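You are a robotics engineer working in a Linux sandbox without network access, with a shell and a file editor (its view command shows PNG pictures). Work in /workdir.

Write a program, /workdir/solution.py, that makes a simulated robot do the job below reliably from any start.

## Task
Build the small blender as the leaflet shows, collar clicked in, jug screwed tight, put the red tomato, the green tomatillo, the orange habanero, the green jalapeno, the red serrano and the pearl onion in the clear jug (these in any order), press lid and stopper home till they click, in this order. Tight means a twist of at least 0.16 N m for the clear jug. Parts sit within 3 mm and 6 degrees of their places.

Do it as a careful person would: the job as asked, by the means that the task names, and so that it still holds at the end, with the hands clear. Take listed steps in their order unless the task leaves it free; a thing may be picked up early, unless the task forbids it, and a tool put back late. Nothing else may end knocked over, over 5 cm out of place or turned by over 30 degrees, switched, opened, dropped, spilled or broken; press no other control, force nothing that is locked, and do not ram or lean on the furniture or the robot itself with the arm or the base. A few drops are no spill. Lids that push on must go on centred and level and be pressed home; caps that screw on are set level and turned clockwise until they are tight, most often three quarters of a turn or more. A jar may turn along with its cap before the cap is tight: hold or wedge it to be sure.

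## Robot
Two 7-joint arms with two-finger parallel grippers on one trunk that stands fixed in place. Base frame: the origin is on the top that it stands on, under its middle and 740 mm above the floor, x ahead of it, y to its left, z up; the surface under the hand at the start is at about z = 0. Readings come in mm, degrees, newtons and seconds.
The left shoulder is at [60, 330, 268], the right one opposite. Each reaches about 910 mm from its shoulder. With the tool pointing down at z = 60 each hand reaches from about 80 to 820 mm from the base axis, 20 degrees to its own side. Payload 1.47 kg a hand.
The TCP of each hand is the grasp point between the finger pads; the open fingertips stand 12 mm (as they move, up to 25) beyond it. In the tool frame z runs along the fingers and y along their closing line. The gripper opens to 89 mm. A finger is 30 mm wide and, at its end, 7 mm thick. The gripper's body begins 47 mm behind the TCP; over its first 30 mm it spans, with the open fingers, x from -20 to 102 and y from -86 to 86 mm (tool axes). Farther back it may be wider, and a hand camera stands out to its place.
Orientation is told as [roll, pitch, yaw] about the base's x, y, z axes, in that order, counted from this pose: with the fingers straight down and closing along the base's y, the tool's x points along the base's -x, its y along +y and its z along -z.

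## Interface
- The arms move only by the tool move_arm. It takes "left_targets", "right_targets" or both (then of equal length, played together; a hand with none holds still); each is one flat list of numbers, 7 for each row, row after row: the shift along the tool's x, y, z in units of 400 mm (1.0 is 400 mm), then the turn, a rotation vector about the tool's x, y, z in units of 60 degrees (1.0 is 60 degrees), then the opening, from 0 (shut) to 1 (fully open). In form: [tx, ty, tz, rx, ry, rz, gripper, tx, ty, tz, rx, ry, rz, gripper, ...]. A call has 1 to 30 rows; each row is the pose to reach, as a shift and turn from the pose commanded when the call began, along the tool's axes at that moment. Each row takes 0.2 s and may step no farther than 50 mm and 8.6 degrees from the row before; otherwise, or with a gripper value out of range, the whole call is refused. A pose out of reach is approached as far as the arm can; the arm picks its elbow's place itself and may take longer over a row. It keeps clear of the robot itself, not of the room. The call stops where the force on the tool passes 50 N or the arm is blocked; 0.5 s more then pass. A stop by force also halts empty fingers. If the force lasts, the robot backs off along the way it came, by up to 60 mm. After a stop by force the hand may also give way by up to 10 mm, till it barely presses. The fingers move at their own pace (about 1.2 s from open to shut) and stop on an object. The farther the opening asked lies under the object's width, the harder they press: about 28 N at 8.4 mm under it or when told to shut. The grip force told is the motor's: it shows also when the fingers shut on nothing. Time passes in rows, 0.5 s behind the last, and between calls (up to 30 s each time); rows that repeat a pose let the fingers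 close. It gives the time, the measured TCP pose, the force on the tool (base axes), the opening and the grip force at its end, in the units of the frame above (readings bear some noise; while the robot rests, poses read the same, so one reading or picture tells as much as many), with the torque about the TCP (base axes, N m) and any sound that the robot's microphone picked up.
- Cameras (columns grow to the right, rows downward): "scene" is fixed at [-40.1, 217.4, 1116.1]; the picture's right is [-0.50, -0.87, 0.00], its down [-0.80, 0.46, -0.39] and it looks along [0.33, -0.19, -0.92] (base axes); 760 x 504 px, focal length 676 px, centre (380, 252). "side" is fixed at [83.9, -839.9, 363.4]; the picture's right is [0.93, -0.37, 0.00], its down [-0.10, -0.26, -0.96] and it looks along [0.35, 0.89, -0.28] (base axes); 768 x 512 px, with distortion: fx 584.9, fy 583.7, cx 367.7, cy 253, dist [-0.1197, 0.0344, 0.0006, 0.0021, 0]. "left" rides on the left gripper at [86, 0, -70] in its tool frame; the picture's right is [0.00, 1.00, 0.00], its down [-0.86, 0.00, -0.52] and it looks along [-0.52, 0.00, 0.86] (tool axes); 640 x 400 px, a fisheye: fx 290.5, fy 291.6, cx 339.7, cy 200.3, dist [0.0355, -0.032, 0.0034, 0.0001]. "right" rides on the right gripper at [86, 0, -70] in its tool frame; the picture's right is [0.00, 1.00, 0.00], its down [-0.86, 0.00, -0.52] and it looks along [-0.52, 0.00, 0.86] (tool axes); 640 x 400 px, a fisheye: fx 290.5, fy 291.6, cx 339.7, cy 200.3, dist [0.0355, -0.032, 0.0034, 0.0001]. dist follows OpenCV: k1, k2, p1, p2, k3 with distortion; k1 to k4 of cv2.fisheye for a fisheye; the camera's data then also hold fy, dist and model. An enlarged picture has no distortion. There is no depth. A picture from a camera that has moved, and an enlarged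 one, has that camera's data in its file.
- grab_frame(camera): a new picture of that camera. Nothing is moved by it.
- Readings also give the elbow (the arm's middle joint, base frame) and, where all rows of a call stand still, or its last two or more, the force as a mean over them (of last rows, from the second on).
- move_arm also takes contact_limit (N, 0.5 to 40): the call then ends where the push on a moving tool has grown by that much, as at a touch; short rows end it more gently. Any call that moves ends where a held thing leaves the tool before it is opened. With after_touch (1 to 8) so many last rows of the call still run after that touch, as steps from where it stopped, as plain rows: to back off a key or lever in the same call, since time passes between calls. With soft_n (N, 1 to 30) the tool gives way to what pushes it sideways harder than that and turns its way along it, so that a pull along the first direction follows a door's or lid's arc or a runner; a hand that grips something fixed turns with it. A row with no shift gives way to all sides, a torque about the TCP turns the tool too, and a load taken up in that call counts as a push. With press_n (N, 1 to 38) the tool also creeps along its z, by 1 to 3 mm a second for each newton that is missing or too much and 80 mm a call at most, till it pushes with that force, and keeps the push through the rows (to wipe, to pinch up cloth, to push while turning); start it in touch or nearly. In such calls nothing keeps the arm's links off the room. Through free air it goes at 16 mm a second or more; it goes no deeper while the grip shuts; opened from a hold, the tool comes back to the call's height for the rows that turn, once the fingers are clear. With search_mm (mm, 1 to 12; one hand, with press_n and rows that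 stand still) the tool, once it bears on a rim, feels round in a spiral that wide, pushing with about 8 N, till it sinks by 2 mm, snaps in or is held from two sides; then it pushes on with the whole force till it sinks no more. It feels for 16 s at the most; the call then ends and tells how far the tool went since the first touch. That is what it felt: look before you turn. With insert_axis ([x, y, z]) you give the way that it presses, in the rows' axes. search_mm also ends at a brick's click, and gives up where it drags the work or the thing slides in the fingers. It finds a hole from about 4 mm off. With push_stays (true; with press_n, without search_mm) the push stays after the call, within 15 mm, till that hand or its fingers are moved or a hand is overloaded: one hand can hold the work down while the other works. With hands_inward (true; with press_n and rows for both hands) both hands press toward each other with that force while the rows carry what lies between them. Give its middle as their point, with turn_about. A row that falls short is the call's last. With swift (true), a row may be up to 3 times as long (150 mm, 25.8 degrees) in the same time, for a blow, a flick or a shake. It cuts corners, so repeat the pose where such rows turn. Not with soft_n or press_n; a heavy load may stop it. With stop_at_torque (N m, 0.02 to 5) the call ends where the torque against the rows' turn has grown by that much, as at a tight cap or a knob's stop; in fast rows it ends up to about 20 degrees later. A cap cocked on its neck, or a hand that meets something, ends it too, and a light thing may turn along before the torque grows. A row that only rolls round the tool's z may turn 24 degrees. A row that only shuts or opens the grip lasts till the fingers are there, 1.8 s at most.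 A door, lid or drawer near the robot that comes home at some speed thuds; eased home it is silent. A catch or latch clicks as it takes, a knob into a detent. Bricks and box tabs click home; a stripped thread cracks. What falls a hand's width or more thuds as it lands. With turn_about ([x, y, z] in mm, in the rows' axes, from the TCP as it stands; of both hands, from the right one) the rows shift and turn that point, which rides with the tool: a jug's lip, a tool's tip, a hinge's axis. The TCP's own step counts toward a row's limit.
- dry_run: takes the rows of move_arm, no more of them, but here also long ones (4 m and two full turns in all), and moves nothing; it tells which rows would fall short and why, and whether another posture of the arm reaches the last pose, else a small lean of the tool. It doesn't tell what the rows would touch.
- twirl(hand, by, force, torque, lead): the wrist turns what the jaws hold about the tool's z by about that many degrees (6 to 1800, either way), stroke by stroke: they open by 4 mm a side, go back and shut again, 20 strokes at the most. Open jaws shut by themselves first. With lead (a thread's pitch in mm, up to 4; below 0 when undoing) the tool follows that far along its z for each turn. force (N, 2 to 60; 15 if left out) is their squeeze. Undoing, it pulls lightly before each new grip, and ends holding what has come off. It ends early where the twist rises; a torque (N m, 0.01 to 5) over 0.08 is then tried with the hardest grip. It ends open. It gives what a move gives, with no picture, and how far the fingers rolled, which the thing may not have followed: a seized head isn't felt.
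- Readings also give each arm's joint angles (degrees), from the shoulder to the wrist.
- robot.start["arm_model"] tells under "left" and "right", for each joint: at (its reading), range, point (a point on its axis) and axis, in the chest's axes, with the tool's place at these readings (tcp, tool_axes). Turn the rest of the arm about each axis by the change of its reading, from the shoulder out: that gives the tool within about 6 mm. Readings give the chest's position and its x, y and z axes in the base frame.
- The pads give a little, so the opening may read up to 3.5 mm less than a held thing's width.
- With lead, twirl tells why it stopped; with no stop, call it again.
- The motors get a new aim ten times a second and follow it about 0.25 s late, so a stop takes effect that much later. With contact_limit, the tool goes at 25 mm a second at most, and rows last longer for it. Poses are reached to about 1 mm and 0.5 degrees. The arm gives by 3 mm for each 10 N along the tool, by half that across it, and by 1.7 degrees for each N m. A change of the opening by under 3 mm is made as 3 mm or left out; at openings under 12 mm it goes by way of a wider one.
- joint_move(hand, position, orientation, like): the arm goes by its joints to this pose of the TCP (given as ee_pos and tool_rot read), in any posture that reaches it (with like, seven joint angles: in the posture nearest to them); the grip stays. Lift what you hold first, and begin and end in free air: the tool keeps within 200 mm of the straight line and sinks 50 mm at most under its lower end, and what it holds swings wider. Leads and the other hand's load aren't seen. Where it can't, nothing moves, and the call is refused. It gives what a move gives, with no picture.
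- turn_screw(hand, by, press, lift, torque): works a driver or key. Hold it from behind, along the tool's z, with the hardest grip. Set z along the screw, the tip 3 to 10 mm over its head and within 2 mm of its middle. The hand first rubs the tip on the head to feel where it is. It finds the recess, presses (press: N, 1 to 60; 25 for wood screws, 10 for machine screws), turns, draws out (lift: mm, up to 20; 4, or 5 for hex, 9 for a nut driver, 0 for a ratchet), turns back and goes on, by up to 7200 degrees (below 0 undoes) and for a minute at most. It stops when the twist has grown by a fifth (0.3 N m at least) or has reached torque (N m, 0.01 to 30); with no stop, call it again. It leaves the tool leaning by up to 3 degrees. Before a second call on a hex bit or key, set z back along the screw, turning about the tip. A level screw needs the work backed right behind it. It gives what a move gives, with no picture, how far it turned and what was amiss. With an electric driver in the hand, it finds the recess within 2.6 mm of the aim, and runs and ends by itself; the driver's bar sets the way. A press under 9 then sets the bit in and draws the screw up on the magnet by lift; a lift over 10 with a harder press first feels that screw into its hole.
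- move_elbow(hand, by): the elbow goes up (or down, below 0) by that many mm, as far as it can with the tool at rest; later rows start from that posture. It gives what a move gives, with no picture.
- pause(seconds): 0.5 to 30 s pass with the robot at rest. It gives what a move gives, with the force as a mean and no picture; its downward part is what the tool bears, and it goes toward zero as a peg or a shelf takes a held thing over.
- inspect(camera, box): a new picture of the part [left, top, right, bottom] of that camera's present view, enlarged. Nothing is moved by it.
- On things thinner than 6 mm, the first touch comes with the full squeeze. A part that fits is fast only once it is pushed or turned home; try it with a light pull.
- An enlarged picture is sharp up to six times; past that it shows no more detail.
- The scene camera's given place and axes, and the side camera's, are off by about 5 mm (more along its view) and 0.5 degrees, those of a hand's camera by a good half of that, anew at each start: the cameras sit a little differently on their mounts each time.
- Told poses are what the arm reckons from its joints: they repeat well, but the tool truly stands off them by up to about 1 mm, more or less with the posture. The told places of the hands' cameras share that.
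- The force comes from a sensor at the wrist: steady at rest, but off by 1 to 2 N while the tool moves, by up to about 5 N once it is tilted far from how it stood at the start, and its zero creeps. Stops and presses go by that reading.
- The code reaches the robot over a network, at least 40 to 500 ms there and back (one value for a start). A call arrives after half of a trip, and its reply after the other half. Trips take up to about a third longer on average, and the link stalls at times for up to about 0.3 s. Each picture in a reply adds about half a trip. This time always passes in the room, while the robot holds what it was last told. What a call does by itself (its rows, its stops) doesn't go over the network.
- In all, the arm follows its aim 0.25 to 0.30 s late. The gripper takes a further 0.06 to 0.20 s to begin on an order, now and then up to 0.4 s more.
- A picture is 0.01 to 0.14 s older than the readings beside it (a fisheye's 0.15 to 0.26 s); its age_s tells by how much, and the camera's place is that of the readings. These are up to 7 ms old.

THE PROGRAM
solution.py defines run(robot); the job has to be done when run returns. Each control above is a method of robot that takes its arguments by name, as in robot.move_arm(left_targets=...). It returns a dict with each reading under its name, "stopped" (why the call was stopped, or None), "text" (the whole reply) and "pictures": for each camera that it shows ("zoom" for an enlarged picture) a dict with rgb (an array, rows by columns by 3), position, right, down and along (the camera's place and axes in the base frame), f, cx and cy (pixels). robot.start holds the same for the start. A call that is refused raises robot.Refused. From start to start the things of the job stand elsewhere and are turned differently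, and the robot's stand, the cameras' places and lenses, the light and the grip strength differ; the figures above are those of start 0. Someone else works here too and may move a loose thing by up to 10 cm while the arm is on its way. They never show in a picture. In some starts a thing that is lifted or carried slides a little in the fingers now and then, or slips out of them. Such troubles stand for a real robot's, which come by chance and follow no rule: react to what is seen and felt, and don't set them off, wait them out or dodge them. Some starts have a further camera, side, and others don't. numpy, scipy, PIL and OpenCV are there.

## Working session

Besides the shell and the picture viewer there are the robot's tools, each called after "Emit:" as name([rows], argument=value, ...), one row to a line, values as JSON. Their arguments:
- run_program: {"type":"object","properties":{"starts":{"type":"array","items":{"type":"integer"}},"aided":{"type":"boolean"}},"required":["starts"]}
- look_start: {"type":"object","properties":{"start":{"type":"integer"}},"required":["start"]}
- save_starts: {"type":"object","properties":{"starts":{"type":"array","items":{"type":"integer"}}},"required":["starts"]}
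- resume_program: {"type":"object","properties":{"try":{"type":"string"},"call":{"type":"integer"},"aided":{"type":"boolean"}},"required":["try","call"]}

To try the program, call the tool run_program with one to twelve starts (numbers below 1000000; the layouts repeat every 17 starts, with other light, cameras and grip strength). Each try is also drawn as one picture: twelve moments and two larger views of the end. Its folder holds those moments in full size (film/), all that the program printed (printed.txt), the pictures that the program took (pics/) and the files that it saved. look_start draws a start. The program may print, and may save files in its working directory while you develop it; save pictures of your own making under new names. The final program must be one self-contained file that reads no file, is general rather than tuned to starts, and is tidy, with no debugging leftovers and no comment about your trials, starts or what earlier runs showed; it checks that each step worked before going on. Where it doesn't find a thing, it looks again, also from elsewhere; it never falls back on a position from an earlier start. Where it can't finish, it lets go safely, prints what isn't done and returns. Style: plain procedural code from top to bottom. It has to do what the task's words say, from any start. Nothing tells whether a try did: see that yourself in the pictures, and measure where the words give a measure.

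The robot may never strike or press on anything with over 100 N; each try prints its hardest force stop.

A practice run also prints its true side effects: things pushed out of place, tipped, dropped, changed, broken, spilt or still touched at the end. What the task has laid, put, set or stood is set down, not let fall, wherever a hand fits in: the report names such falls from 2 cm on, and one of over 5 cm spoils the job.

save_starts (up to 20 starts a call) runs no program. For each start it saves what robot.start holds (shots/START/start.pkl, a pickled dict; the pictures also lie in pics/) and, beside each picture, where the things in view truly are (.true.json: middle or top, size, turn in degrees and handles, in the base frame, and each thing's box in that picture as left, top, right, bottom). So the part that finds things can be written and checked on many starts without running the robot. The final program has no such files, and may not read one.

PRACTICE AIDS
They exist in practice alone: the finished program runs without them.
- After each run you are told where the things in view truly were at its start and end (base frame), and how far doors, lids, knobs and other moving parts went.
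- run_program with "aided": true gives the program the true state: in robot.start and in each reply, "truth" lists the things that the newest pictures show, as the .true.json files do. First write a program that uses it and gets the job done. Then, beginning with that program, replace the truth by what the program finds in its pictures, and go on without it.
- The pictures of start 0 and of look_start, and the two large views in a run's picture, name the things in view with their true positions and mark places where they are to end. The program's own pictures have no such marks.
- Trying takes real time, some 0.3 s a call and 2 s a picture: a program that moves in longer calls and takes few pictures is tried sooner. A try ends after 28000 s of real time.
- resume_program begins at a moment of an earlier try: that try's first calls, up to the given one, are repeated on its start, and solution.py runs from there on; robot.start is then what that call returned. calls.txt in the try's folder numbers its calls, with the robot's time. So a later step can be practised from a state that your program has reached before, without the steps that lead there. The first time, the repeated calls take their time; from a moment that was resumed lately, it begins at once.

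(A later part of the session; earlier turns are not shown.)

Emit:
run_program(starts=[204,205,206,207,208,209,210,211,212,213,214,215])

```text
start 204: the program ran to its end; ended at 1200 s after 769 calls; force stops 0; side effects: none; picture: runs/052_start204/film.png
truly, at the start (base frame, mm): teal motor unit middle [314.0, 85.0, 52.0], turned -72.0 degrees; steel rotor middle [447.0, 267.0, 27.0], turned 71.0 degrees; red gasket middle [288.0, 330.0, 18.0], turned -90.0 degrees; black jug collar middle [202.0, 312.0, 14.0], turned 176.0 degrees; clear jug middle [426.0, 470.0, 44.0], turned 42.0 degrees; red tomato middle [246.0, -355.0, 26.0], turned -122.0 degrees; mini jug top [381.0, 487.0, 50.0], turned 42.0 degrees; green tomatillo middle [314.0, -333.0, 23.0], turned -122.0 degrees; orange habanero middle [225.0, -289.0, 23.0], turned -123.0 degrees; green jalapeno middle [199.0, -212.0, 16.0], turned -64.0 degrees; red serrano middle [267.0, -189.0, 14.0], turned -83.0 degrees; pearl onion middle [292.0, -267.0, 24.0], turned -162.0 degrees; teal jug lid middle [409.0, -266.0, 22.0], turned 18.0 degrees; black lid stopper middle [350.0, -148.0, 20.0], turned 18.0 degrees; yellow prep board middle [370.0, 345.0, 10.0], turned -90.0 degrees; grey prep board middle [319.0, -231.0, 4.0], turned 18.0 degrees
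truly, at the end (base frame, mm): teal motor unit middle [313.0, 83.0, 52.0], turned -76.0 degrees; steel rotor middle [315.0, 85.0, 105.0], turned 37.0 degrees; red gasket middle [315.0, 83.0, 102.0], turned -142.0 degrees; black jug collar middle [316.0, 84.0, 102.0], turned 105.0 degrees; clear jug middle [301.0, 100.0, 179.0], turned 134.0 degrees; red tomato middle [328.0, 84.0, 139.0], turned -74.0 degrees; mini jug top [316.0, 84.0, 136.0], turned 134.0 degrees; green tomatillo middle [292.0, 86.0, 149.0], turned -169.0 degrees; orange habanero middle [309.0, 60.0, 155.0], turned 148.0 degrees; green jalapeno middle [342.0, 71.0, 160.0], turned -110.0 degrees; red serrano middle [331.0, 86.0, 166.0], turned -120.0 degrees; pearl onion middle [313.0, 111.0, 159.0], turned 149.0 degrees; teal jug lid middle [316.0, 84.0, 260.0], turned 65.0 degrees; black lid stopper middle [316.0, 84.0, 276.0], turned 52.0 degrees; striped tortilla cloth middle [330.0, 608.0, 18.0], its own corners [[436.0, 572.0, 4.0], [384.0, 652.0, 7.0], [282.0, 581.0, 8.0], [367.0, 604.0, 22.0]], 19% lying open; yellow prep board middle [370.0, 345.0, 10.0], turned -90.0 degrees
truly, parts that move: window sash turns from 0 (shut) to 80 (open) degrees: 0 at the start, 0 to 0 on the way, 0 at the end
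The blender is built, filled and closed.

start 205: the program ran to its end; ended at 1127 s after 834 calls; force stops 0; side effects: none; picture: runs/052_start205/film.png
truly, at the start (base frame, mm): teal motor unit middle [402.0, -176.0, 52.0], turned 10.0 degrees; steel rotor middle [468.0, 58.0, 27.0], turned 179.0 degrees; red gasket middle [295.0, 72.0, 18.0], turned -89.0 degrees; black jug collar middle [203.0, 32.0, 10.0], turned -56.0 degrees; clear jug middle [456.0, 194.0, 44.0], turned -78.0 degrees; red tomato middle [264.0, -424.0, 26.0], turned 103.0 degrees; mini jug top [494.0, 225.0, 50.0], turned -78.0 degrees; green tomatillo middle [232.0, -488.0, 23.0], turned 103.0 degrees; orange habanero middle [326.0, -455.0, 23.0], turned 103.0 degrees; green jalapeno middle [399.0, -491.0, 16.0], turned 161.0 degrees; red serrano middle [368.0, -555.0, 14.0], turned 142.0 degrees; pearl onion middle [295.0, -519.0, 24.0], turned 63.0 degrees; teal jug lid middle [214.0, -603.0, 22.0], turned -117.0 degrees; black lid stopper middle [339.0, -644.0, 20.0], turned -117.0 degrees; blender leaflet middle [630.0, -158.0, 133.0], turned -90.0 degrees; yellow prep board middle [376.0, 88.0, 10.0], turned -89.0 degrees
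truly, at the end (base frame, mm): teal motor unit middle [399.0, -180.0, 52.0], turned 4.0 degrees; steel rotor middle [399.0, -175.0, 105.0], turned 169.0 degrees; red gasket middle [399.0, -178.0, 102.0], turned -177.0 degrees; black jug collar middle [398.0, -176.0, 102.0], turned -176.0 degrees; clear jug middle [391.0, -155.0, 179.0], turned 110.0 degrees; red tomato middle [404.0, -188.0, 139.0], turned 117.0 degrees; mini jug top [398.0, -176.0, 136.0], turned 110.0 degrees; green tomatillo middle [387.0, -157.0, 145.0], turned -159.0 degrees; orange habanero middle [374.0, -181.0, 156.0], turned 42.0 degrees; green jalapeno middle [409.0, -201.0, 161.0], turned -154.0 degrees; red serrano middle [399.0, -159.0, 168.0], turned -119.0 degrees; pearl onion middle [421.0, -161.0, 155.0], turned -163.0 degrees; teal jug lid middle [398.0, -176.0, 260.0], turned -106.0 degrees; black lid stopper middle [398.0, -176.0, 276.0], turned -47.0 degrees; grey prep board middle [302.0, -564.0, 4.0], turned -117.0 degrees; striped tortilla cloth middle [330.0, 358.0, 18.0], its own corners [[436.0, 322.0, 4.0], [384.0, 402.0, 7.0], [282.0, 331.0, 8.0], [367.0, 354.0, 22.0]], 19% lying open
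truly, parts that move: window handle turns from 0 (shut) to 90 (open) degrees: 0 at the start, 0 to 0 on the way, 0 at the end
The blender is built, filled and closed.

start 206: the program ran to its end; ended at 1540 s after 877 calls; force stops 0; side effects: none; picture: runs/052_start206/film.png
truly, at the start (base frame, mm): teal motor unit middle [319.0, -125.0, 52.0], turned -70.0 degrees; steel rotor middle [382.0, 153.0, 27.0], turned -86.0 degrees; red gasket middle [224.0, 132.0, 18.0], turned -90.0 degrees; black jug collar middle [417.0, 61.0, 18.0], turned 84.0 degrees; clear jug middle [230.0, 275.0, 43.0], turned 90.0 degrees; red tomato middle [204.0, -608.0, 26.0], turned -146.0 degrees; mini jug top [187.0, 254.0, 50.0], turned 90.0 degrees; green tomatillo middle [275.0, -615.0, 23.0], turned -146.0 degrees; orange habanero middle [210.0, -538.0, 23.0], turned -146.0 degrees; green jalapeno middle [217.0, -458.0, 16.0], turned -88.0 degrees; red serrano middle [289.0, -464.0, 14.0], turned -107.0 degrees; pearl onion middle [281.0, -545.0, 24.0], turned 174.0 degrees; teal jug lid middle [389.0, -590.0, 22.0], turned -6.0 degrees; black lid stopper middle [382.0, -459.0, 20.0], turned -6.0 degrees; blender leaflet middle [566.0, -129.0, 133.0], turned -91.0 degrees; red peg middle [10.0, -965.0, 8.0], turned -6.0 degrees
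truly, at the end (base frame, mm): teal motor unit middle [316.0, -126.0, 52.0], turned -75.0 degrees; steel rotor middle [319.0, -125.0, 105.0], turned -100.0 degrees; red gasket middle [320.0, -126.0, 102.0], turned 130.0 degrees; black jug collar middle [320.0, -125.0, 102.0], turned 105.0 degrees; clear jug middle [331.0, -106.0, 179.0], turned 59.0 degrees; red tomato middle [310.0, -116.0, 139.0], turned -45.0 degrees; mini jug top [320.0, -125.0, 136.0], turned 59.0 degrees; green tomatillo middle [337.0, -137.0, 144.0], turned 155.0 degrees; orange habanero middle [339.0, -110.0, 157.0], turned -97.0 degrees; green jalapeno middle [296.0, -108.0, 160.0], turned 59.0 degrees; red serrano middle [315.0, -112.0, 163.0], turned 56.0 degrees; pearl onion middle [306.0, -148.0, 157.0], turned -150.0 degrees; teal jug lid middle [320.0, -125.0, 260.0], turned 59.0 degrees; black lid stopper middle [329.0, -117.0, 286.0], turned -139.0 degrees; grey prep board middle [321.0, -524.0, 4.0], turned -6.0 degrees; striped tortilla cloth middle [280.0, 408.0, 18.0], its own corners [[386.0, 372.0, 4.0], [334.0, 452.0, 7.0], [232.0, 381.0, 8.0], [317.0, 404.0, 22.0]], 19% lying open
truly, parts that move: window handle turns from 0 (shut) to 90 (open) degrees: 0 at the start, 0 to 0 on the way, 0 at the end
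Stopped because the stopper didn't click home. Not done: pressing the stopper home.

start 207: the program ran to its end; ended at 1090 s after 769 calls; force stops 0; side effects: none; picture: runs/052_start207/film.png
truly, at the start (base frame, mm): teal motor unit middle [318.0, -246.0, 52.0], turned 13.0 degrees; steel rotor middle [378.0, -38.0, 28.0], turned -88.0 degrees; red gasket middle [294.0, 31.0, 18.0], turned -88.0 degrees; black jug collar middle [476.0, -44.0, 18.0], turned -79.0 degrees; clear jug middle [330.0, 157.0, 44.0], turned 159.0 degrees; red tomato middle [248.0, -745.0, 26.0], turned -95.0 degrees; mini jug top [335.0, 108.0, 50.0], turned 159.0 degrees; green tomatillo middle [299.0, -694.0, 23.0], turned -95.0 degrees; orange habanero middle [199.0, -696.0, 23.0], turned -95.0 degrees; green jalapeno middle [140.0, -641.0, 16.0], turned -36.0 degrees; red serrano middle [189.0, -589.0, 14.0], turned -55.0 degrees; pearl onion middle [248.0, -646.0, 24.0], turned -134.0 degrees; teal jug lid middle [350.0, -590.0, 22.0], turned 45.0 degrees; black lid stopper middle [244.0, -513.0, 20.0], turned 46.0 degrees; yellow prep board middle [376.0, 48.0, 10.0], turned -88.0 degrees; blender leaflet middle [629.0, -231.0, 133.0], turned -89.0 degrees
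truly, at the end (base frame, mm): teal motor unit middle [315.0, -248.0, 52.0], turned 9.0 degrees; steel rotor middle [315.0, -244.0, 105.0], turned -94.0 degrees; red gasket middle [313.0, -245.0, 102.0], turned 140.0 degrees; black jug collar middle [314.0, -244.0, 102.0], turned -170.0 degrees; clear jug middle [336.0, -240.0, 179.0], turned 10.0 degrees; red tomato middle [307.0, -257.0, 140.0], turned -24.0 degrees; mini jug top [314.0, -244.0, 136.0], turned 10.0 degrees; green tomatillo middle [326.0, -228.0, 143.0], turned -30.0 degrees; orange habanero middle [333.0, -223.0, 179.0], turned -50.0 degrees; green jalapeno middle [300.0, -220.0, 146.0], turned 51.0 degrees; red serrano middle [286.0, -252.0, 165.0], turned -23.0 degrees; pearl onion middle [317.0, -246.0, 173.0], turned -22.0 degrees; teal jug lid middle [314.0, -244.0, 260.0], turned 104.0 degrees; black lid stopper middle [314.0, -244.0, 276.0], turned 91.0 degrees; grey prep board middle [255.0, -601.0, 4.0], turned 46.0 degrees; striped tortilla cloth middle [330.0, 308.0, 18.0], its own corners [[436.0, 272.0, 4.0], [385.0, 352.0, 7.0], [282.0, 281.0, 8.0], [368.0, 304.0, 22.0]], 19% lying open
The blender is built, filled and closed.

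start 208: the program ran to its end; ended at 1191 s after 774 calls; force stops 0; side effects: none; picture: runs/052_start208/film.png
truly, at the start (base frame, mm): teal motor unit middle [324.0, 84.0, 52.0], turned -179.0 degrees; steel rotor middle [437.0, 295.0, 27.0], turned -40.0 degrees; red gasket middle [288.0, 330.0, 18.0], turned -90.0 degrees; black jug collar middle [318.0, 247.0, 18.0], turned -109.0 degrees; clear jug middle [431.0, 444.0, 44.0], turned 2.0 degrees; red tomato middle [476.0, -370.0, 26.0], turned -17.0 degrees; mini jug top [408.0, 487.0, 50.0], turned 2.0 degrees; green tomatillo middle [437.0, -309.0, 23.0], turned -17.0 degrees; orange habanero middle [418.0, -408.0, 23.0], turned -17.0 degrees; green jalapeno middle [351.0, -452.0, 16.0], turned 41.0 degrees; red serrano middle [311.0, -393.0, 14.0], turned 22.0 degrees; pearl onion middle [379.0, -349.0, 24.0], turned -57.0 degrees; teal jug lid middle [347.0, -236.0, 22.0], turned 123.0 degrees; black lid stopper middle [248.0, -324.0, 20.0], turned 123.0 degrees; blender leaflet middle [628.0, 102.0, 133.0], turned -91.0 degrees; yellow prep board middle [370.0, 345.0, 10.0], turned -90.0 degrees
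truly, at the end (base frame, mm): teal motor unit middle [322.0, 87.0, 52.0], turned 177.0 degrees; steel rotor middle [323.0, 84.0, 105.0], turned -58.0 degrees; red gasket middle [323.0, 82.0, 102.0], turned -141.0 degrees; black jug collar middle [322.0, 83.0, 102.0], turned 177.0 degrees; clear jug middle [338.0, 98.0, 179.0], turned 42.0 degrees; red tomato middle [333.0, 90.0, 139.0], turned 70.0 degrees; mini jug top [322.0, 83.0, 136.0], turned 42.0 degrees; green tomatillo middle [302.0, 72.0, 148.0], turned 153.0 degrees; orange habanero middle [305.0, 101.0, 156.0], turned 73.0 degrees; green jalapeno middle [322.0, 84.0, 169.0], turned 40.0 degrees; red serrano middle [350.0, 92.0, 160.0], turned 108.0 degrees; pearl onion middle [331.0, 59.0, 162.0], turned 32.0 degrees; teal jug lid middle [322.0, 83.0, 260.0], turned 168.0 degrees; black lid stopper middle [322.0, 83.0, 276.0], turned 173.0 degrees; striped tortilla cloth middle [330.0, 608.0, 18.0], its own corners [[436.0, 572.0, 4.0], [384.0, 652.0, 7.0], [282.0, 581.0, 8.0], [367.0, 604.0, 22.0]], 19% lying open; yellow prep board middle [370.0, 345.0, 10.0], turned -90.0 degrees
truly, parts that move: window handle turns from 0 (shut) to 90 (open) degrees: 0 at the start, 0 to 0 on the way, 0 at the end
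The blender is built, filled and closed.

start 209: the program ran to its end; ended at 1231 s after 797 calls; force stops 0; side effects: none; picture: runs/052_start209/film.png
truly, at the start (base frame, mm): teal motor unit middle [304.0, -250.0, 52.0], turned -42.0 degrees; steel rotor middle [273.0, 5.0, 27.0], turned -134.0 degrees; red gasket middle [238.0, 80.0, 18.0], turned -90.0 degrees; black jug collar middle [405.0, 126.0, 18.0], turned -93.0 degrees; clear jug middle [330.0, 232.0, 45.0], turned -174.0 degrees; red tomato middle [369.0, -463.0, 26.0], turned 123.0 degrees; mini jug top [353.0, 191.0, 56.0], turned -174.0 degrees; green tomatillo middle [361.0, -535.0, 23.0], turned 123.0 degrees; orange habanero middle [439.0, -471.0, 23.0], turned 123.0 degrees; green jalapeno middle [519.0, -479.0, 16.0], turned -178.0 degrees; red serrano middle [512.0, -550.0, 14.0], turned 162.0 degrees; pearl onion middle [431.0, -541.0, 24.0], turned 83.0 degrees; teal jug lid middle [385.0, -649.0, 22.0], turned -97.0 degrees; black lid stopper middle [516.0, -644.0, 20.0], turned -97.0 degrees; blender leaflet middle [574.0, -159.0, 133.0], turned -90.0 degrees; grey prep board middle [453.0, -581.0, 4.0], turned -97.0 degrees
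truly, at the end (base frame, mm): teal motor unit middle [303.0, -252.0, 52.0], turned -46.0 degrees; steel rotor middle [306.0, -250.0, 105.0], turned 164.0 degrees; red gasket middle [307.0, -250.0, 101.0], turned -63.0 degrees; black jug collar middle [305.0, -250.0, 102.0], turned -45.0 degrees; clear jug middle [326.0, -243.0, 179.0], turned 17.0 degrees; red tomato middle [317.0, -244.0, 139.0], turned -159.0 degrees; mini jug top [305.0, -250.0, 136.0], turned 17.0 degrees; green tomatillo middle [288.0, -263.0, 145.0], turned 132.0 degrees; orange habanero middle [304.0, -251.0, 170.0], turned 151.0 degrees; green jalapeno middle [334.0, -253.0, 160.0], turned -88.0 degrees; red serrano middle [310.0, -269.0, 130.0], turned 86.0 degrees; pearl onion middle [288.0, -229.0, 153.0], turned -169.0 degrees; teal jug lid middle [305.0, -250.0, 260.0], turned -16.0 degrees; black lid stopper middle [305.0, -250.0, 276.0], turned -47.0 degrees; striped tortilla cloth middle [280.0, 358.0, 18.0], its own corners [[393.0, 320.0, 11.0], [335.0, 402.0, 7.0], [232.0, 331.0, 8.0], [317.0, 354.0, 22.0]], 20% lying open; grey prep board middle [453.0, -581.0, 4.0], turned -97.0 degrees
truly, parts that move: window handle turns from 0 (shut) to 90 (open) degrees: 0 at the start, 0 to 0 on the way, 0 at the end; window sash turns from 0 (shut) to 80 (open) degrees: 0 at the start, 0 to 0 on the way, 0 at the end
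The blender is built, filled and closed.

start 210: the program ran to its end; ended at 984 s after 784 calls; force stops 0; side effects: none; picture: runs/052_start210/film.png
truly, at the start (base frame, mm): teal motor unit middle [389.0, -196.0, 52.0], turned -80.0 degrees; steel rotor middle [326.0, 60.0, 27.0], turned -49.0 degrees; red gasket middle [288.0, 145.0, 18.0], turned -93.0 degrees; black jug collar middle [460.0, 57.0, 18.0], turned -27.0 degrees; clear jug middle [389.0, 247.0, 44.0], turned 145.0 degrees; red tomato middle [517.0, -432.0, 26.0], turned 36.0 degrees; mini jug top [382.0, 199.0, 50.0], turned 145.0 degrees; green tomatillo middle [445.0, -428.0, 23.0], turned 36.0 degrees; orange habanero middle [513.0, -502.0, 23.0], turned 36.0 degrees; green jalapeno middle [509.0, -582.0, 16.0], turned 94.0 degrees; red serrano middle [437.0, -579.0, 14.0], turned 75.0 degrees; pearl onion middle [442.0, -498.0, 24.0], turned -4.0 degrees; teal jug lid middle [333.0, -457.0, 22.0], turned 176.0 degrees; black lid stopper middle [344.0, -588.0, 20.0], turned 176.0 degrees; grey prep board middle [404.0, -521.0, 4.0], turned 176.0 degrees; blender leaflet middle [629.0, -124.0, 133.0], turned -89.0 degrees
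truly, at the end (base frame, mm): teal motor unit middle [392.0, -196.0, 52.0], turned -87.0 degrees; steel rotor middle [396.0, -195.0, 105.0], turned -179.0 degrees; red gasket middle [394.0, -197.0, 102.0], turned 163.0 degrees; black jug collar middle [395.0, -196.0, 102.0], turned -86.0 degrees; clear jug middle [379.0, -182.0, 179.0], turned 139.0 degrees; red tomato middle [408.0, -189.0, 140.0], turned 126.0 degrees; mini jug top [395.0, -196.0, 136.0], turned 139.0 degrees; green tomatillo middle [383.0, -213.0, 147.0], turned 139.0 degrees; orange habanero middle [421.0, -187.0, 183.0], turned 125.0 degrees; green jalapeno middle [381.0, -189.0, 125.0], turned -77.0 degrees; red serrano middle [384.0, -170.0, 152.0], turned -160.0 degrees; pearl onion middle [393.0, -195.0, 174.0], turned 40.0 degrees; teal jug lid middle [395.0, -196.0, 260.0], turned -131.0 degrees; black lid stopper middle [395.0, -196.0, 276.0], turned -83.0 degrees; striped tortilla cloth middle [330.0, 408.0, 18.0], its own corners [[436.0, 372.0, 4.0], [385.0, 452.0, 7.0], [282.0, 381.0, 8.0], [368.0, 404.0, 22.0]], 19% lying open; grey prep board middle [404.0, -521.0, 4.0], turned 176.0 degrees
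truly, parts that move: window handle turns from 0 (shut) to 90 (open) degrees: 0 at the start, 0 to 0 on the way, 0 at the end; window sash turns from 0 (shut) to 80 (open) degrees: 0 at the start, 0 to 0 on the way, 0 at the end
The blender is built, filled and closed.

start 211: the program ran to its end; ended at 1357 s after 783 calls; force stops 0; side effects: none; picture: runs/052_start211/film.png
truly, at the start (base frame, mm): teal motor unit middle [361.0, -157.0, 52.0], turned -131.0 degrees; steel rotor middle [430.0, 58.0, 27.0], turned 115.0 degrees; red gasket middle [288.0, 130.0, 18.0], turned -90.0 degrees; black jug collar middle [211.0, 105.0, 14.0], turned 91.0 degrees; clear jug middle [395.0, 293.0, 43.0], turned 77.0 degrees; red tomato middle [313.0, -646.0, 26.0], turned -127.0 degrees; mini jug top [348.0, 283.0, 50.0], turned 77.0 degrees; green tomatillo middle [383.0, -630.0, 23.0], turned -127.0 degrees; orange habanero middle [297.0, -578.0, 23.0], turned -128.0 degrees; green jalapeno middle [279.0, -500.0, 16.0], turned -69.0 degrees; red serrano middle [348.0, -482.0, 14.0], turned -88.0 degrees; pearl onion middle [366.0, -562.0, 24.0], turned -167.0 degrees; teal jug lid middle [483.0, -570.0, 22.0], turned 13.0 degrees; black lid stopper middle [435.0, -448.0, 20.0], turned 13.0 degrees; red peg middle [60.0, -965.0, 8.0], turned -6.0 degrees; blender leaflet middle [625.0, -120.0, 133.0], turned -90.0 degrees
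truly, at the end (base frame, mm): teal motor unit middle [430.0, -118.0, 52.0], turned -133.0 degrees; steel rotor middle [432.0, -120.0, 105.0], turned 102.0 degrees; red gasket middle [434.0, -120.0, 102.0], turned -164.0 degrees; black jug collar middle [433.0, -121.0, 102.0], turned 47.0 degrees; clear jug middle [412.0, -127.0, 179.0], turned -162.0 degrees; red tomato middle [445.0, -120.0, 139.0], turned -62.0 degrees; mini jug top [433.0, -121.0, 136.0], turned -162.0 degrees; green tomatillo middle [410.0, -122.0, 147.0], turned -72.0 degrees; orange habanero middle [459.0, -125.0, 167.0], turned -178.0 degrees; green jalapeno middle [431.0, -140.0, 155.0], turned 118.0 degrees; red serrano middle [443.0, -110.0, 165.0], turned 58.0 degrees; pearl onion middle [427.0, -94.0, 156.0], turned -87.0 degrees; teal jug lid middle [433.0, -121.0, 260.0], turned 79.0 degrees; black lid stopper middle [433.0, -121.0, 276.0], turned 79.0 degrees; striped tortilla cloth middle [330.0, 408.0, 18.0], its own corners [[436.0, 372.0, 4.0], [384.0, 452.0, 7.0], [282.0, 381.0, 8.0], [367.0, 404.0, 22.0]], 19% lying open; grey prep board middle [396.0, -528.0, 4.0], turned 13.0 degrees
truly, parts that move: window handle turns from 0 (shut) to 90 (open) degrees: 0 at the start, 0 to 0 on the way, 0 at the end
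The blender is built, filled and closed.

start 212: the program ran to its end; ended at 1193 s after 772 calls; force stops 0; side effects: none; picture: runs/052_start212/film.png
truly, at the start (base frame, mm): teal motor unit middle [328.0, -173.0, 52.0], turned -68.0 degrees; steel rotor middle [203.0, 158.0, 27.0], turned 20.0 degrees; red gasket middle [230.0, 78.0, 18.0], turned -89.0 degrees; black jug collar middle [232.0, 1.0, 18.0], turned -89.0 degrees; clear jug middle [430.0, 152.0, 44.0], turned 176.0 degrees; red tomato middle [268.0, -441.0, 26.0], turned 106.0 degrees; mini jug top [448.0, 107.0, 50.0], turned 176.0 degrees; green tomatillo middle [239.0, -507.0, 23.0], turned 106.0 degrees; orange habanero middle [332.0, -469.0, 23.0], turned 106.0 degrees; green jalapeno middle [406.0, -500.0, 16.0], turned 164.0 degrees; red serrano middle [379.0, -566.0, 14.0], turned 145.0 degrees; pearl onion middle [304.0, -534.0, 24.0], turned 66.0 degrees; teal jug lid middle [228.0, -622.0, 22.0], turned -114.0 degrees; black lid stopper middle [355.0, -657.0, 20.0], turned -114.0 degrees; blender leaflet middle [560.0, -163.0, 133.0], turned -89.0 degrees; yellow prep board middle [312.0, 94.0, 10.0], turned -89.0 degrees
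truly, at the end (base frame, mm): teal motor unit middle [323.0, -175.0, 52.0], turned -75.0 degrees; steel rotor middle [327.0, -173.0, 105.0], turned -58.0 degrees; red gasket middle [328.0, -175.0, 102.0], turned 163.0 degrees; black jug collar middle [327.0, -174.0, 102.0], turned -75.0 degrees; clear jug middle [349.0, -173.0, 179.0], turned 1.0 degrees; red tomato middle [333.0, -185.0, 140.0], turned -156.0 degrees; mini jug top [327.0, -174.0, 136.0], turned 1.0 degrees; green tomatillo middle [329.0, -151.0, 148.0], turned -172.0 degrees; orange habanero middle [322.0, -169.0, 169.0], turned 140.0 degrees; green jalapeno middle [357.0, -174.0, 151.0], turned -78.0 degrees; red serrano middle [344.0, -178.0, 162.0], turned -103.0 degrees; pearl onion middle [300.0, -170.0, 149.0], turned -145.0 degrees; teal jug lid middle [327.0, -174.0, 260.0], turned 44.0 degrees; black lid stopper middle [327.0, -174.0, 276.0], turned -45.0 degrees; grey prep board middle [313.0, -578.0, 4.0], turned -114.0 degrees; striped tortilla cloth middle [280.0, 358.0, 18.0], its own corners [[386.0, 322.0, 4.0], [335.0, 402.0, 7.0], [232.0, 331.0, 8.0], [318.0, 354.0, 22.0]], 19% lying open
truly, parts that move: window handle turns from 0 (shut) to 90 (open) degrees: 0 at the start, 0 to 0 on the way, 0 at the end
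The blender is built, filled and closed.

start 213: the program ran to its end; ended at 1184 s after 924 calls; force stops 0; side effects: none; picture: runs/052_start213/film.png
truly, at the start (base frame, mm): teal motor unit middle [302.0, -227.0, 52.0], turned -120.0 degrees; steel rotor middle [401.0, 39.0, 27.0], turned -14.0 degrees; red gasket middle [273.0, 50.0, 18.0], turned -88.0 degrees; black jug collar middle [275.0, -27.0, 18.0], turned -88.0 degrees; clear jug middle [352.0, 157.0, 44.0], turned -1.0 degrees; red tomato middle [426.0, -612.0, 26.0], turned 0.0 degrees; mini jug top [331.0, 201.0, 50.0], turned -1.0 degrees; green tomatillo middle [371.0, -565.0, 23.0], turned 0.0 degrees; orange habanero middle [382.0, -665.0, 23.0], turned 0.0 degrees; green jalapeno middle [331.0, -727.0, 16.0], turned 58.0 degrees; red serrano middle [275.0, -683.0, 14.0], turned 39.0 degrees; pearl onion middle [327.0, -620.0, 24.0], turned -40.0 degrees; teal jug lid middle [263.0, -522.0, 22.0], turned 140.0 degrees; black lid stopper middle [195.0, -635.0, 20.0], turned 140.0 degrees; blender leaflet middle [605.0, -240.0, 133.0], turned -91.0 degrees; yellow prep board middle [355.0, 67.0, 10.0], turned -88.0 degrees
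truly, at the end (base frame, mm): teal motor unit middle [298.0, -222.0, 52.0], turned -132.0 degrees; steel rotor middle [302.0, -224.0, 105.0], turned -41.0 degrees; red gasket middle [300.0, -223.0, 102.0], turned -114.0 degrees; black jug collar middle [301.0, -224.0, 102.0], turned -133.0 degrees; clear jug middle [313.0, -206.0, 179.0], turned 55.0 degrees; red tomato middle [310.0, -233.0, 139.0], turned 39.0 degrees; mini jug top [301.0, -224.0, 136.0], turned 55.0 degrees; green tomatillo middle [293.0, -203.0, 152.0], turned 12.0 degrees; orange habanero middle [322.0, -210.0, 162.0], turned 109.0 degrees; green jalapeno middle [294.0, -223.0, 163.0], turned -162.0 degrees; red serrano middle [283.0, -228.0, 130.0], turned -123.0 degrees; pearl onion middle [286.0, -248.0, 165.0], turned -174.0 degrees; teal jug lid middle [301.0, -224.0, 260.0], turned -173.0 degrees; black lid stopper middle [301.0, -224.0, 276.0], turned 153.0 degrees; grey prep board middle [283.0, -617.0, 4.0], turned 140.0 degrees; striped tortilla cloth middle [330.0, 308.0, 18.0], its own corners [[436.0, 272.0, 4.0], [384.0, 352.0, 7.0], [282.0, 281.0, 8.0], [367.0, 304.0, 22.0]], 19% lying open
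The blender is built, filled and closed.

start 214: the program ran to its end; ended at 1246 s after 869 calls; force stops 0; side effects: none; picture: runs/052_start214/film.png
truly, at the start (base frame, mm): teal motor unit middle [400.0, -191.0, 52.0], turned 171.0 degrees; steel rotor middle [419.0, 71.0, 27.0], turned 109.0 degrees; red gasket middle [275.0, 120.0, 18.0], turned -88.0 degrees; black jug collar middle [278.0, 43.0, 18.0], turned -88.0 degrees; clear jug middle [436.0, 217.0, 44.0], turned -82.0 degrees; red tomato middle [304.0, -624.0, 26.0], turned -143.0 degrees; mini jug top [476.0, 245.0, 50.0], turned -82.0 degrees; green tomatillo middle [376.0, -627.0, 23.0], turned -143.0 degrees; orange habanero middle [307.0, -554.0, 23.0], turned -143.0 degrees; green jalapeno middle [310.0, -474.0, 16.0], turned -84.0 degrees; red serrano middle [381.0, -476.0, 14.0], turned -104.0 degrees; pearl onion middle [378.0, -557.0, 24.0], turned 177.0 degrees; teal jug lid middle [488.0, -596.0, 22.0], turned -3.0 degrees; black lid stopper middle [474.0, -465.0, 20.0], turned -3.0 degrees; blender leaflet middle [614.0, -122.0, 133.0], turned -89.0 degrees; yellow prep board middle [356.0, 138.0, 10.0], turned -88.0 degrees
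truly, at the end (base frame, mm): teal motor unit middle [401.0, -190.0, 52.0], turned 167.0 degrees; steel rotor middle [400.0, -194.0, 105.0], turned 83.0 degrees; red gasket middle [400.0, -194.0, 101.0], turned 177.0 degrees; black jug collar middle [400.0, -193.0, 102.0], turned 169.0 degrees; clear jug middle [422.0, -198.0, 179.0], turned -13.0 degrees; red tomato middle [399.0, -207.0, 141.0], turned -66.0 degrees; mini jug top [400.0, -193.0, 136.0], turned -13.0 degrees; green tomatillo middle [405.0, -174.0, 146.0], turned -52.0 degrees; orange habanero middle [426.0, -194.0, 158.0], turned -9.0 degrees; green jalapeno middle [373.0, -206.0, 151.0], turned -79.0 degrees; red serrano middle [370.0, -178.0, 186.0], turned 69.0 degrees; pearl onion middle [384.0, -189.0, 169.0], turned -114.0 degrees; teal jug lid middle [400.0, -193.0, 260.0], turned 46.0 degrees; black lid stopper middle [400.0, -193.0, 276.0], turned 33.0 degrees; striped tortilla cloth middle [330.0, 408.0, 18.0], its own corners [[436.0, 372.0, 4.0], [384.0, 452.0, 7.0], [282.0, 381.0, 8.0], [367.0, 404.0, 22.0]], 19% lying open; grey prep board middle [416.0, -533.0, 4.0], turned -3.0 degrees
truly, parts that move: window sash turns from 0 (shut) to 80 (open) degrees: 0 at the start, 0 to 0 on the way, 0 at the end
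The blender is built, filled and closed.

start 215: the program ran to its end; ended at 1165 s after 758 calls; force stops 0; side effects: none; picture: runs/052_start215/film.png
truly, at the start (base frame, mm): teal motor unit middle [408.0, -264.0, 52.0], turned -68.0 degrees; steel rotor middle [334.0, 159.0, 27.0], turned -43.0 degrees; red gasket middle [282.0, 48.0, 18.0], turned -97.0 degrees; black jug collar middle [451.0, -57.0, 18.0], turned 40.0 degrees; clear jug middle [524.0, 160.0, 43.0], turned -20.0 degrees; red tomato middle [217.0, -727.0, 26.0], turned -112.0 degrees; mini jug top [520.0, 208.0, 50.0], turned -20.0 degrees; green tomatillo middle [280.0, -692.0, 23.0], turned -112.0 degrees; orange habanero middle [184.0, -665.0, 23.0], turned -112.0 degrees; green jalapeno middle [145.0, -595.0, 16.0], turned -54.0 degrees; red serrano middle [207.0, -560.0, 14.0], turned -73.0 degrees; pearl onion middle [246.0, -631.0, 24.0], turned -152.0 degrees; teal jug lid middle [360.0, -609.0, 22.0], turned 28.0 degrees; black lid stopper middle [282.0, -503.0, 20.0], turned 28.0 degrees; yellow prep board middle [365.0, 52.0, 10.0], turned -97.0 degrees; blender leaflet middle [630.0, -230.0, 133.0], turned -91.0 degrees
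truly, at the end (base frame, mm): teal motor unit middle [406.0, -265.0, 52.0], turned -71.0 degrees; steel rotor middle [408.0, -264.0, 105.0], turned -83.0 degrees; red gasket middle [411.0, -264.0, 102.0], turned -56.0 degrees; black jug collar middle [410.0, -264.0, 102.0], turned -71.0 degrees; clear jug middle [407.0, -242.0, 179.0], turned 96.0 degrees; red tomato middle [418.0, -272.0, 139.0], turned 22.0 degrees; mini jug top [410.0, -264.0, 136.0], turned 96.0 degrees; green tomatillo middle [406.0, -241.0, 149.0], turned 13.0 degrees; orange habanero middle [433.0, -253.0, 163.0], turned -106.0 degrees; green jalapeno middle [406.0, -262.0, 168.0], turned -31.0 degrees; red serrano middle [422.0, -291.0, 159.0], turned 20.0 degrees; pearl onion middle [385.0, -272.0, 153.0], turned -115.0 degrees; teal jug lid middle [410.0, -264.0, 260.0], turned 78.0 degrees; black lid stopper middle [410.0, -264.0, 276.0], turned 65.0 degrees; grey prep board middle [266.0, -592.0, 4.0], turned 28.0 degrees; striped tortilla cloth middle [330.0, 308.0, 18.0], its own corners [[436.0, 272.0, 4.0], [385.0, 352.0, 7.0], [282.0, 281.0, 8.0], [368.0, 304.0, 22.0]], 19% lying open
The blender is built, filled and closed.
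```

```bash
cd /workdir; ls runs/052_start206 runs/052_start206/pics | tail -30; tail -170 runs/052_start206/calls.txt | cut -c1-220
```

```text
730_zoom.json
730_zoom.png
740_zoom.json
740_zoom.png
747_zoom.json
747_zoom.png
765_zoom.json
765_zoom.png
769_zoom.json
769_zoom.png
771_zoom.json
771_zoom.png
802_zoom.json
802_zoom.png
809_zoom.json
809_zoom.png
829_zoom.json
829_zoom.png
836_zoom.json
836_zoom.png
851_zoom.json
851_zoom.png
858_zoom.json
858_zoom.png
871_zoom.json
871_zoom.png
875_zoom.json
875_zoom.png
877_zoom.json
877_zoom.png
708 1246.2 s inspect
709 1247.9 s move_arm
710 1252.0 s move_arm
711 1253.4 s move_arm
712 1254.8 s move_arm
713 1256.3 s move_arm
714 1257.7 s move_arm
715 1259.2 s move_arm
716 1260.6 s move_arm
717 1262.6 s move_arm
718 1264.1 s move_arm
719 1266.1 s move_arm
720 1268.5 s move_arm
721 1270.3 s move_arm
722 1271.7 s move_arm
723 1272.9 s move_arm
724 1274.6 s move_arm
725 1276.5 s move_arm
726 1277.9 s move_arm
727 1279.8 s move_arm
728 1282.1 s move_arm
729 1284.5 s move_arm
730 1287.0 s move_arm
731 1289.4 s move_arm
732 1290.9 s move_arm
733 1292.3 s move_arm
734 1293.8 s move_arm
735 1295.6 s move_arm
736 1298.1 s joint_move
737 1299.5 s move_arm
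738 1300.1 s inspect
739 1302.9 s move_arm
740 1304.4 s move_arm
741 1306.0 s joint_move
742 1306.5 s dry_run
743 1309.1 s move_arm
744 1310.6 s move_arm
745 1311.0 s inspect
746 1313.4 s move_arm
747 1315.4 s move_arm
748 1316.8 s move_arm
749 1318.3 s move_arm
750 1319.7 s move_arm
751 1321.2 s move_arm
752 1322.6 s move_arm
753 1324.8 s move_arm
754 1326.7 s move_arm
755 1328.5 s move_arm
756 1330.8 s move_arm
757 1332.5 s move_arm
758 1334.6 s move_arm
759 1336.6 s move_arm
760 1337.8 s move_arm
761 1339.3 s move_arm
762 1341.2 s move_arm
763 1343.2 s joint_move
764 1344.6 s move_arm
765 1345.1 s inspect
766 1348.1 s move_arm
767 1349.5 s move_arm
768 1352.1 s joint_move
769 1352.6 s dry_run
770 1355.2 s move_arm
771 1356.7 s move_arm
772 1357.4 s inspect
773 1359.8 s move_arm
774 1361.8 s move_arm
775 1364.0 s move_arm
776 1365.8 s move_arm
777 1367.7 s move_arm
778 1369.7 s move_arm
779 1371.7 s move_arm
780 1373.8 s move_arm
781 1375.5 s move_arm
782 1376.9 s move_arm
783 1378.7 s move_arm
784 1381.4 s joint_move
785 1382.8 s move_arm
786 1383.3 s inspect
787 1385.7 s move_arm
788 1387.2 s move_arm
789 1389.6 s joint_move
790 1390.2 s dry_run
791 1392.9 s move_arm
792 1394.3 s move_arm
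793 1394.8 s inspect
794 1397.2 s move_arm
795 1399.5 s move_arm
796 1401.1 s move_arm
797 1403.3 s move_arm
798 1405.2 s move_arm
799 1407.0 s move_arm
800 1409.3 s move_arm
801 1411.0 s move_arm
802 1412.8 s move_arm
803 1415.6 s joint_move
804 1416.1 s dry_run
805 1417.5 s move_arm
806 1418.0 s inspect
807 1420.8 s move_arm
808 1423.2 s move_arm
809 1424.7 s move_arm
810 1425.2 s inspect
811 1427.0 s move_arm
812 1427.5 s inspect
813 1429.2 s move_arm
814 1431.7 s move_arm
815 1433.1 s move_arm
816 1434.6 s move_arm
817 1436.0 s move_arm
818 1437.5 s move_arm
819 1439.0 s move_arm
820 1440.4 s move_arm
821 1442.6 s move_arm
822 1444.2 s move_arm
823 1445.4 s move_arm
824 1447.0 s move_arm
825 1448.7 s move_arm
826 1450.6 s move_arm
827 1451.8 s move_arm
828 1453.5 s move_arm
829 1455.0 s move_arm
830 1456.6 s move_arm
831 1458.0 s move_arm
832 1459.5 s move_arm
833 1460.9 s move_arm
834 1462.4 s move_arm
835 1464.3 s move_arm
836 1466.1 s move_arm
837 1467.9 s move_arm
838 1469.8 s move_arm
839 1471.6 s move_arm
840 1473.5 s move_arm
841 1475.3 s move_arm
842 1477.5 s move_arm
843 1479.8 s move_arm
844 1481.4 s move_arm
845 1482.8 s move_arm
846 1484.3 s move_arm
847 1485.7 s move_arm
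848 1487.1 s move_arm
849 1488.6 s move_arm
850 1490.1 s move_arm
851 1492.0 s move_arm
852 1493.8 s move_arm
853 1495.7 s move_arm
854 1497.5 s move_arm
855 1499.8 s move_arm
856 1501.7 s move_arm
857 1503.5 s move_arm
858 1505.4 s move_arm
859 1508.9 s move_arm
860 1510.5 s move_arm
861 1511.9 s move_arm
862 1513.3 s move_arm
863 1514.8 s move_arm
864 1516.3 s move_arm
865 1517.7 s move_arm
866 1519.2 s move_arm
867 1521.0 s move_arm
868 1522.9 s move_arm
869 1524.8 s move_arm
870 1526.6 s move_arm
871 1528.4 s move_arm
872 1530.3 s move_arm
873 1532.2 s move_arm
874 1534.1 s move_arm
875 1535.4 s move_arm
876 1536.8 s move_arm
877 1540.1 s joint_move
```

View /workdir/runs/052_start206/film.png

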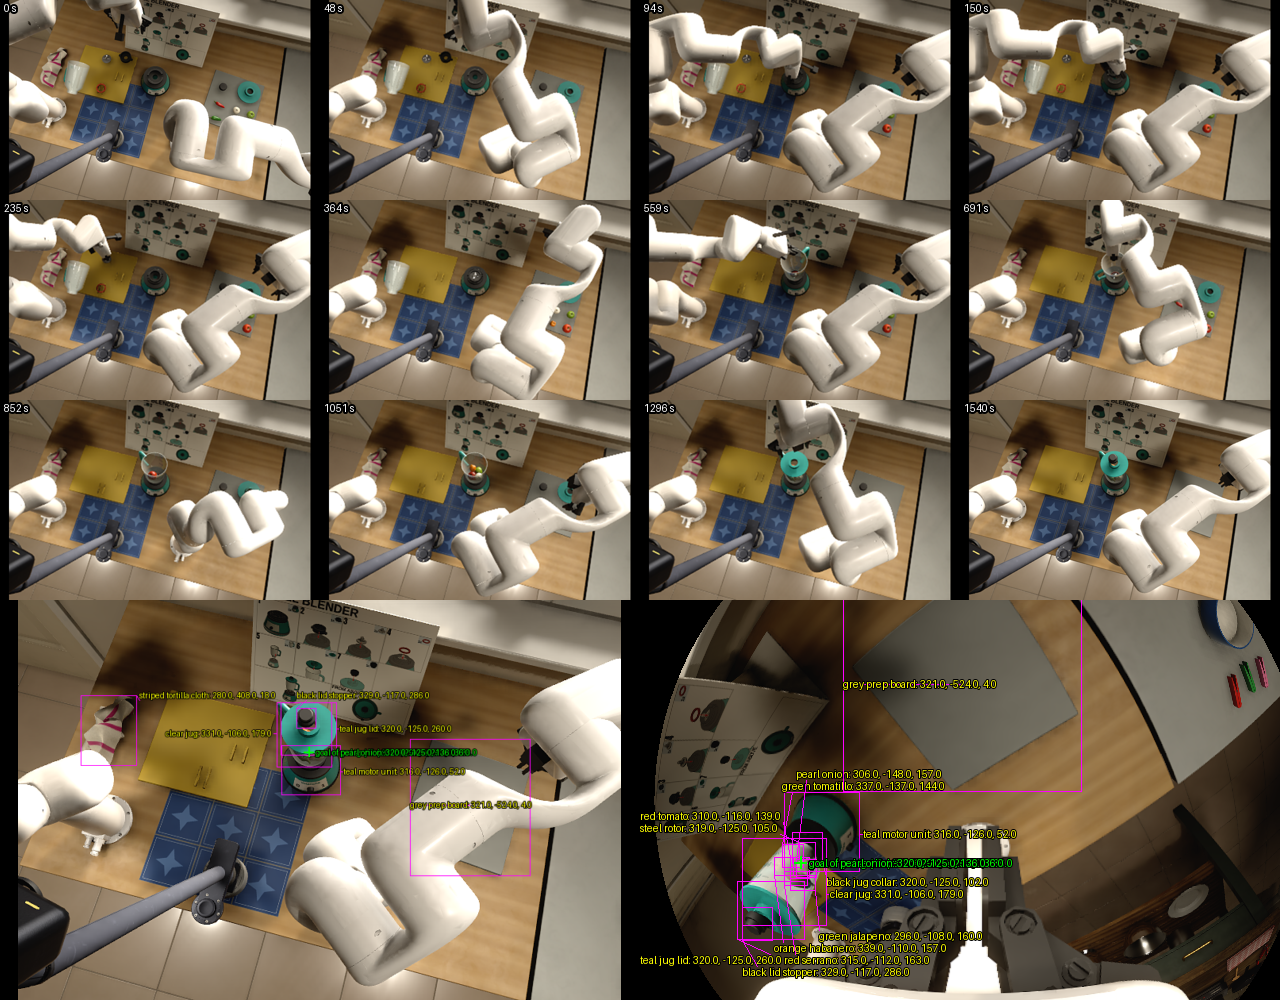

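```bash
cd /workdir && python - <<'E'
import cv2,glob,numpy as np
fs=sorted(glob.glob('runs/052_start206/pics/*_zoom.png'))[-9:]
ims=[]
for f in fs:
    im=cv2.imread(f); s=400/max(im.shape[:2]); im=cv2.resize(im,None,fx=s,fy=s)
    c=np.zeros((400,400,3),np.uint8); c[:im.shape[0],:im.shape[1]]=im
    cv2.putText(c,f.split('/')[-1],(5,20),0,0.6,(0,255,255),2); ims.append(c)
cv2.imwrite('my/m1.png',np.vstack([np.hstack(ims[i:i+3]) for i in (0,3,6)]))
E
cat dev/res.py dev/r1.py | head -80; cat dev/log.py | head -150
```

```text
# resume helper (dev only): dev/res_cfg.py gives RES_RUN, RES_STEP and optionally body()
def restore(robot,run_,step):
    with open(f'/workdir/runs/{run_}/states.pkl','rb') as f:
        while True:
            n,t,s,th=pickle.load(f)
            if n.strip()==step: break
    state.update(s); state.update(robot=robot,reading=robot.start); things.clear(); things.update(th)
    wait('left',1)
def rest(step):
    order=['fit_collar','fit_rotor','fit_gasket','fit_jug','screw_tight']+['add_vegetable '+v for v in VEGETABLES]+['fit_lid','fit_stopper']
    for s in order[order.index(step):]:
        if s=='screw_tight' and step!=s: continue
        f,*a=s.split(); state['tried'].clear(); globals()[f](*a)
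    for h in HANDS: park(h)
def run(robot):
    restore(robot,f'039_start{start_no()}','fit_jug'); state.update(tried=[],busy=None)
    hand=put_in('jug'); withdraw(hand); wait(hand); log(_tr('jug'))
# logging wrappers (dev only)
import functools,traceback
def T(): return state['reading']['time_s']
def _mid(n,P): return carry(P,[0,0,{'jug':75,'motor':92}.get(n,12)])
def _err(n,P):
    n={'blender':'motor'}.get(n,n)
    if n not in TRUE or P is None: return ''
    t=RAW[n]
    if n=='jug': return f"ctr-err {carry(P,[23,0,74.7])-t['centre']} yaw {wrap(bearing(P[:,0])-t['yaw']):.0f} tilt {slant(P):.1f}/{t['tilt']}"
    return f"err {_mid(n,P)-_mid(n,TRUE[n])} tilt {slant(P):.1f}/{t['tilt']}"+(f" yaw {wrap(bearing(P[:,0])-t['yaw'],180):.0f}" if n in('collar','motor','jalapeno','serrano') else '')
def _tr(n):
    t=RAW.get(n); return f"TRUE {n} {t['centre']} yaw {t['yaw']} tilt {t['tilt']} z {t['foot_top_z']}" if t and 'centre' in t else ''
def logged(name,before=None,after=None):
    f=globals()[name]
    @functools.wraps(f)
    def g(*a,**k):
        TAG.append(name+' '+' '.join(x for x in a if isinstance(x,str)))
        if before: before(*a,**k)
        try: r=f(*a,**k)
        finally: tag=TAG.pop()
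        if after:
            try: s=after(r,*a,**k)
            except Exception as e: s=f'logerr {e!r}'
            if s is not None: log(f"{T():6.0f} {'  '*(len(TAG)-1)}{tag}: {s}")
        return r
    globals()[name]=g
NV=[0]
def _keep(r,*a,**k):
    NV[0]+=1; keep(r,TAG[-1],no=NV[0],things={k:v.copy() for k,v in things.items()},t=T())
logged('close_view',after=_keep); logged('wide_view',after=_keep)
logged('survey',after=lambda r,*a:' '.join(f"{n[:4]}:"+','.join('%d'%np.linalg.norm((p[:3,3]-_mid(n,TRUE[n]))[:2]) for p in leads(n)[:2]) for n in sorted(state['spotted']) if n in TRUE and n!='leaflet'))
logged('measure',after=lambda r,n,*a,**k:f"#{NV[0]} sup {r[1]:.2f} {_err(n,r[0])}")
logged('sight',after=lambda r,n,*a,**k:f"#{NV[0]} {r} {_err(n,things.get(n))}" if n in VEGETABLES or not r else None)
logged('sight_closely'); logged('sight_load'); logged('sight_blender')
logged('solve_mount',after=lambda r,*a:f"{r:.2f}")
logged('calibrate',after=lambda r,h:f"{r} {_err('motor',things['motor'])}")
def _gaps(h,p,j):
    b=np.vstack([hand_balls(state["opening"][h]), load_balls(h)]); j0=read(h,'joint angles')
    b=arm_balls(h,np.linspace(j0,j,16),np.tile(b,(16,1,1))); c,g=clearance(b[:,:-4]),gap_between(b,arm_now(other(h)))
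    RAW['_g']=(g.min(),f"room {c[0]:.0f}/{c.min():.0f}/{c[-1]:.0f} arm {g[0]:.0f}/{g.min():.0f}/{g[-1]:.0f} from {j0.round().astype(int).tolist()} to {j.round().astype(int).tolist()} other {read(other(h),'joint angles').round().astype(int).tolist()}")
logged('swing',before=_gaps,after=lambda r,h,p,j:None if r and RAW['_g'][0]>25 else f"{'near' if r else 'refused'} {RAW['_g'][1]}")
logged('reaches',after=lambda r,*a:None if r else 'falls short')
logged('start_on',after=lambda r,o,*a:'NO WAY of %d'%len(o) if not r else (f"{r['hand']} total {r['total']:.1f} { {k:r[k] for k in r if k in ('yaw','pinch')} } z-axis {r['path'][-1][:3,2]} x-axis {r['path'][-1][:3,0]}" if len(r['path'])>1 else None))
logged('take',after=lambda r,n,h,g:f"{r} w={read(h,'grip_width')} f={read(h,'grasp_force')} {_tr(n)}")
logged('touch',after=lambda r,h,g,*a:f"{r} short {tool(h)[:3,3]-g[:3,3]} F {force(h)} "+(str((tool(h)@state['held'][h][1])[:3,3]-axis_point(0))+_tr(state['held'][h][0]) if state['held'][h] else ''))
logged('orbit',after=lambda r,h,by,**k:f"{r:.0f} tw {twist(h):.2f} F {force(h).round(1)} z {tool(h)[2,3]:.1f} rel {(RAW['jug']['yaw']-RAW['motor']['yaw'])%360:.0f} m {RAW['motor']['yaw']} {RAW['motor']['centre'][:2]} foot {RAW['jug']['foot_top_z'][0]} tilt {RAW['jug']['tilt']}")
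for _n in('bring','lower','catch_thread'): logged(_n,after=lambda r,*a:str(r is not None and r is not False))
logged('back_off',before=lambda n,h:log('BACKOFF',T(),n,tool(h)[:3,3],read(h,'grip_width'),read(h,'grasp_force'),_tr(n))); logged('find_blender',after=lambda r,*a:str(r)); logged('sight_gasket',after=lambda r,*a:f'z {r[2,3]:.1f} tilt {slant(r):.1f} '+_tr('gasket')); logged('feel_in',before=lambda n,h,z:RAW.__setitem__('_t',(T(),tool(h)[:3,3])),after=lambda r,n,h,z:None if T()==RAW['_t'][0] else f'{r} took {T()-RAW["_t"][0]:.0f}s by {tool(h)[:3,3]-RAW["_t"][1]} '+_tr(n)); logged('tamp_gasket',after=lambda r,*a:_tr('gasket')); logged('stroke',before=lambda h:log('offset',round(twist(h),3)),after=lambda r,*a:f'{r}'); logged('pick_up'); logged('locate')
logged('put_in',after=lambda r,n:_tr(n)); logged('press_home',after=lambda r,n,*a:_tr(n)); logged('screw_tight',after=lambda r:_tr('jug')+_tr('gasket'))
def _snap(n):
    def b(*a,**k):
        with open('states.pkl','ab') as f: pickle.dump((n+' '+' '.join(x for x in a if isinstance(x,str)),T(),{k:v for k,v in state.items() if k not in('robot','reading')},dict(things)),f)
    return b
for _n in('fit_collar','fit_rotor','fit_gasket','fit_jug','screw_tight','add_vegetable','fit_lid','fit_stopper'): logged(_n,before=_snap(_n),after=lambda r,*a:'done '+' | '.join(_tr(n) for n in state['built'][-1:]))
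def _jugerr(h):
    P=tool(h)@state['held'][h][1]
    return f"{_err('jug',P)} foot {P[:3,3]-axis_point(0)} motor {_err('motor',things['motor'])} {_tr('jug')}"
logged('sight_hanging_jug',before=lambda h:log('   before',_jugerr(h)),after=lambda r,h:f'{r} '+_jugerr(h))
logged('travel',after=lambda r,h,p,j:None if r else 'NO TRAVEL')
logged('slide_back',before=lambda h:RAW.__setitem__('_t',(T(),)),after=lambda r,*a:None if T()==RAW['_t'][0] else 'SLID '+_tr('motor'))
logged('locate_foot',after=lambda r,p,v:f'gap {r[1]:.2f} moved {r[0][:3,3]-p[:3,3]}')
logged('steady_grip',before=lambda h:RAW.__setitem__('_t',(T(),)),after=lambda r,h:f"asked {state['opening'][h]:.1f} -> {read(h,'grip_width')} f {r:.1f} in {T()-RAW['_t'][0]:.1f}s")
_kh=keep_hold
def keep_hold(h):
    if read(h,'grasp_force')<1.5: log(f"{T():6.0f}  LOOSE",state['held'][h][0],read(h,'grip_width'),read(h,'grasp_force'),_tr(state['held'][h][0]))
    _kh(h)
logged('settle',after=lambda r,h,g,*a:f"foot {(tool(h)@state['held'][h][1])[:3,3]-axis_point(0)}" if state['held'][h] else None)
```

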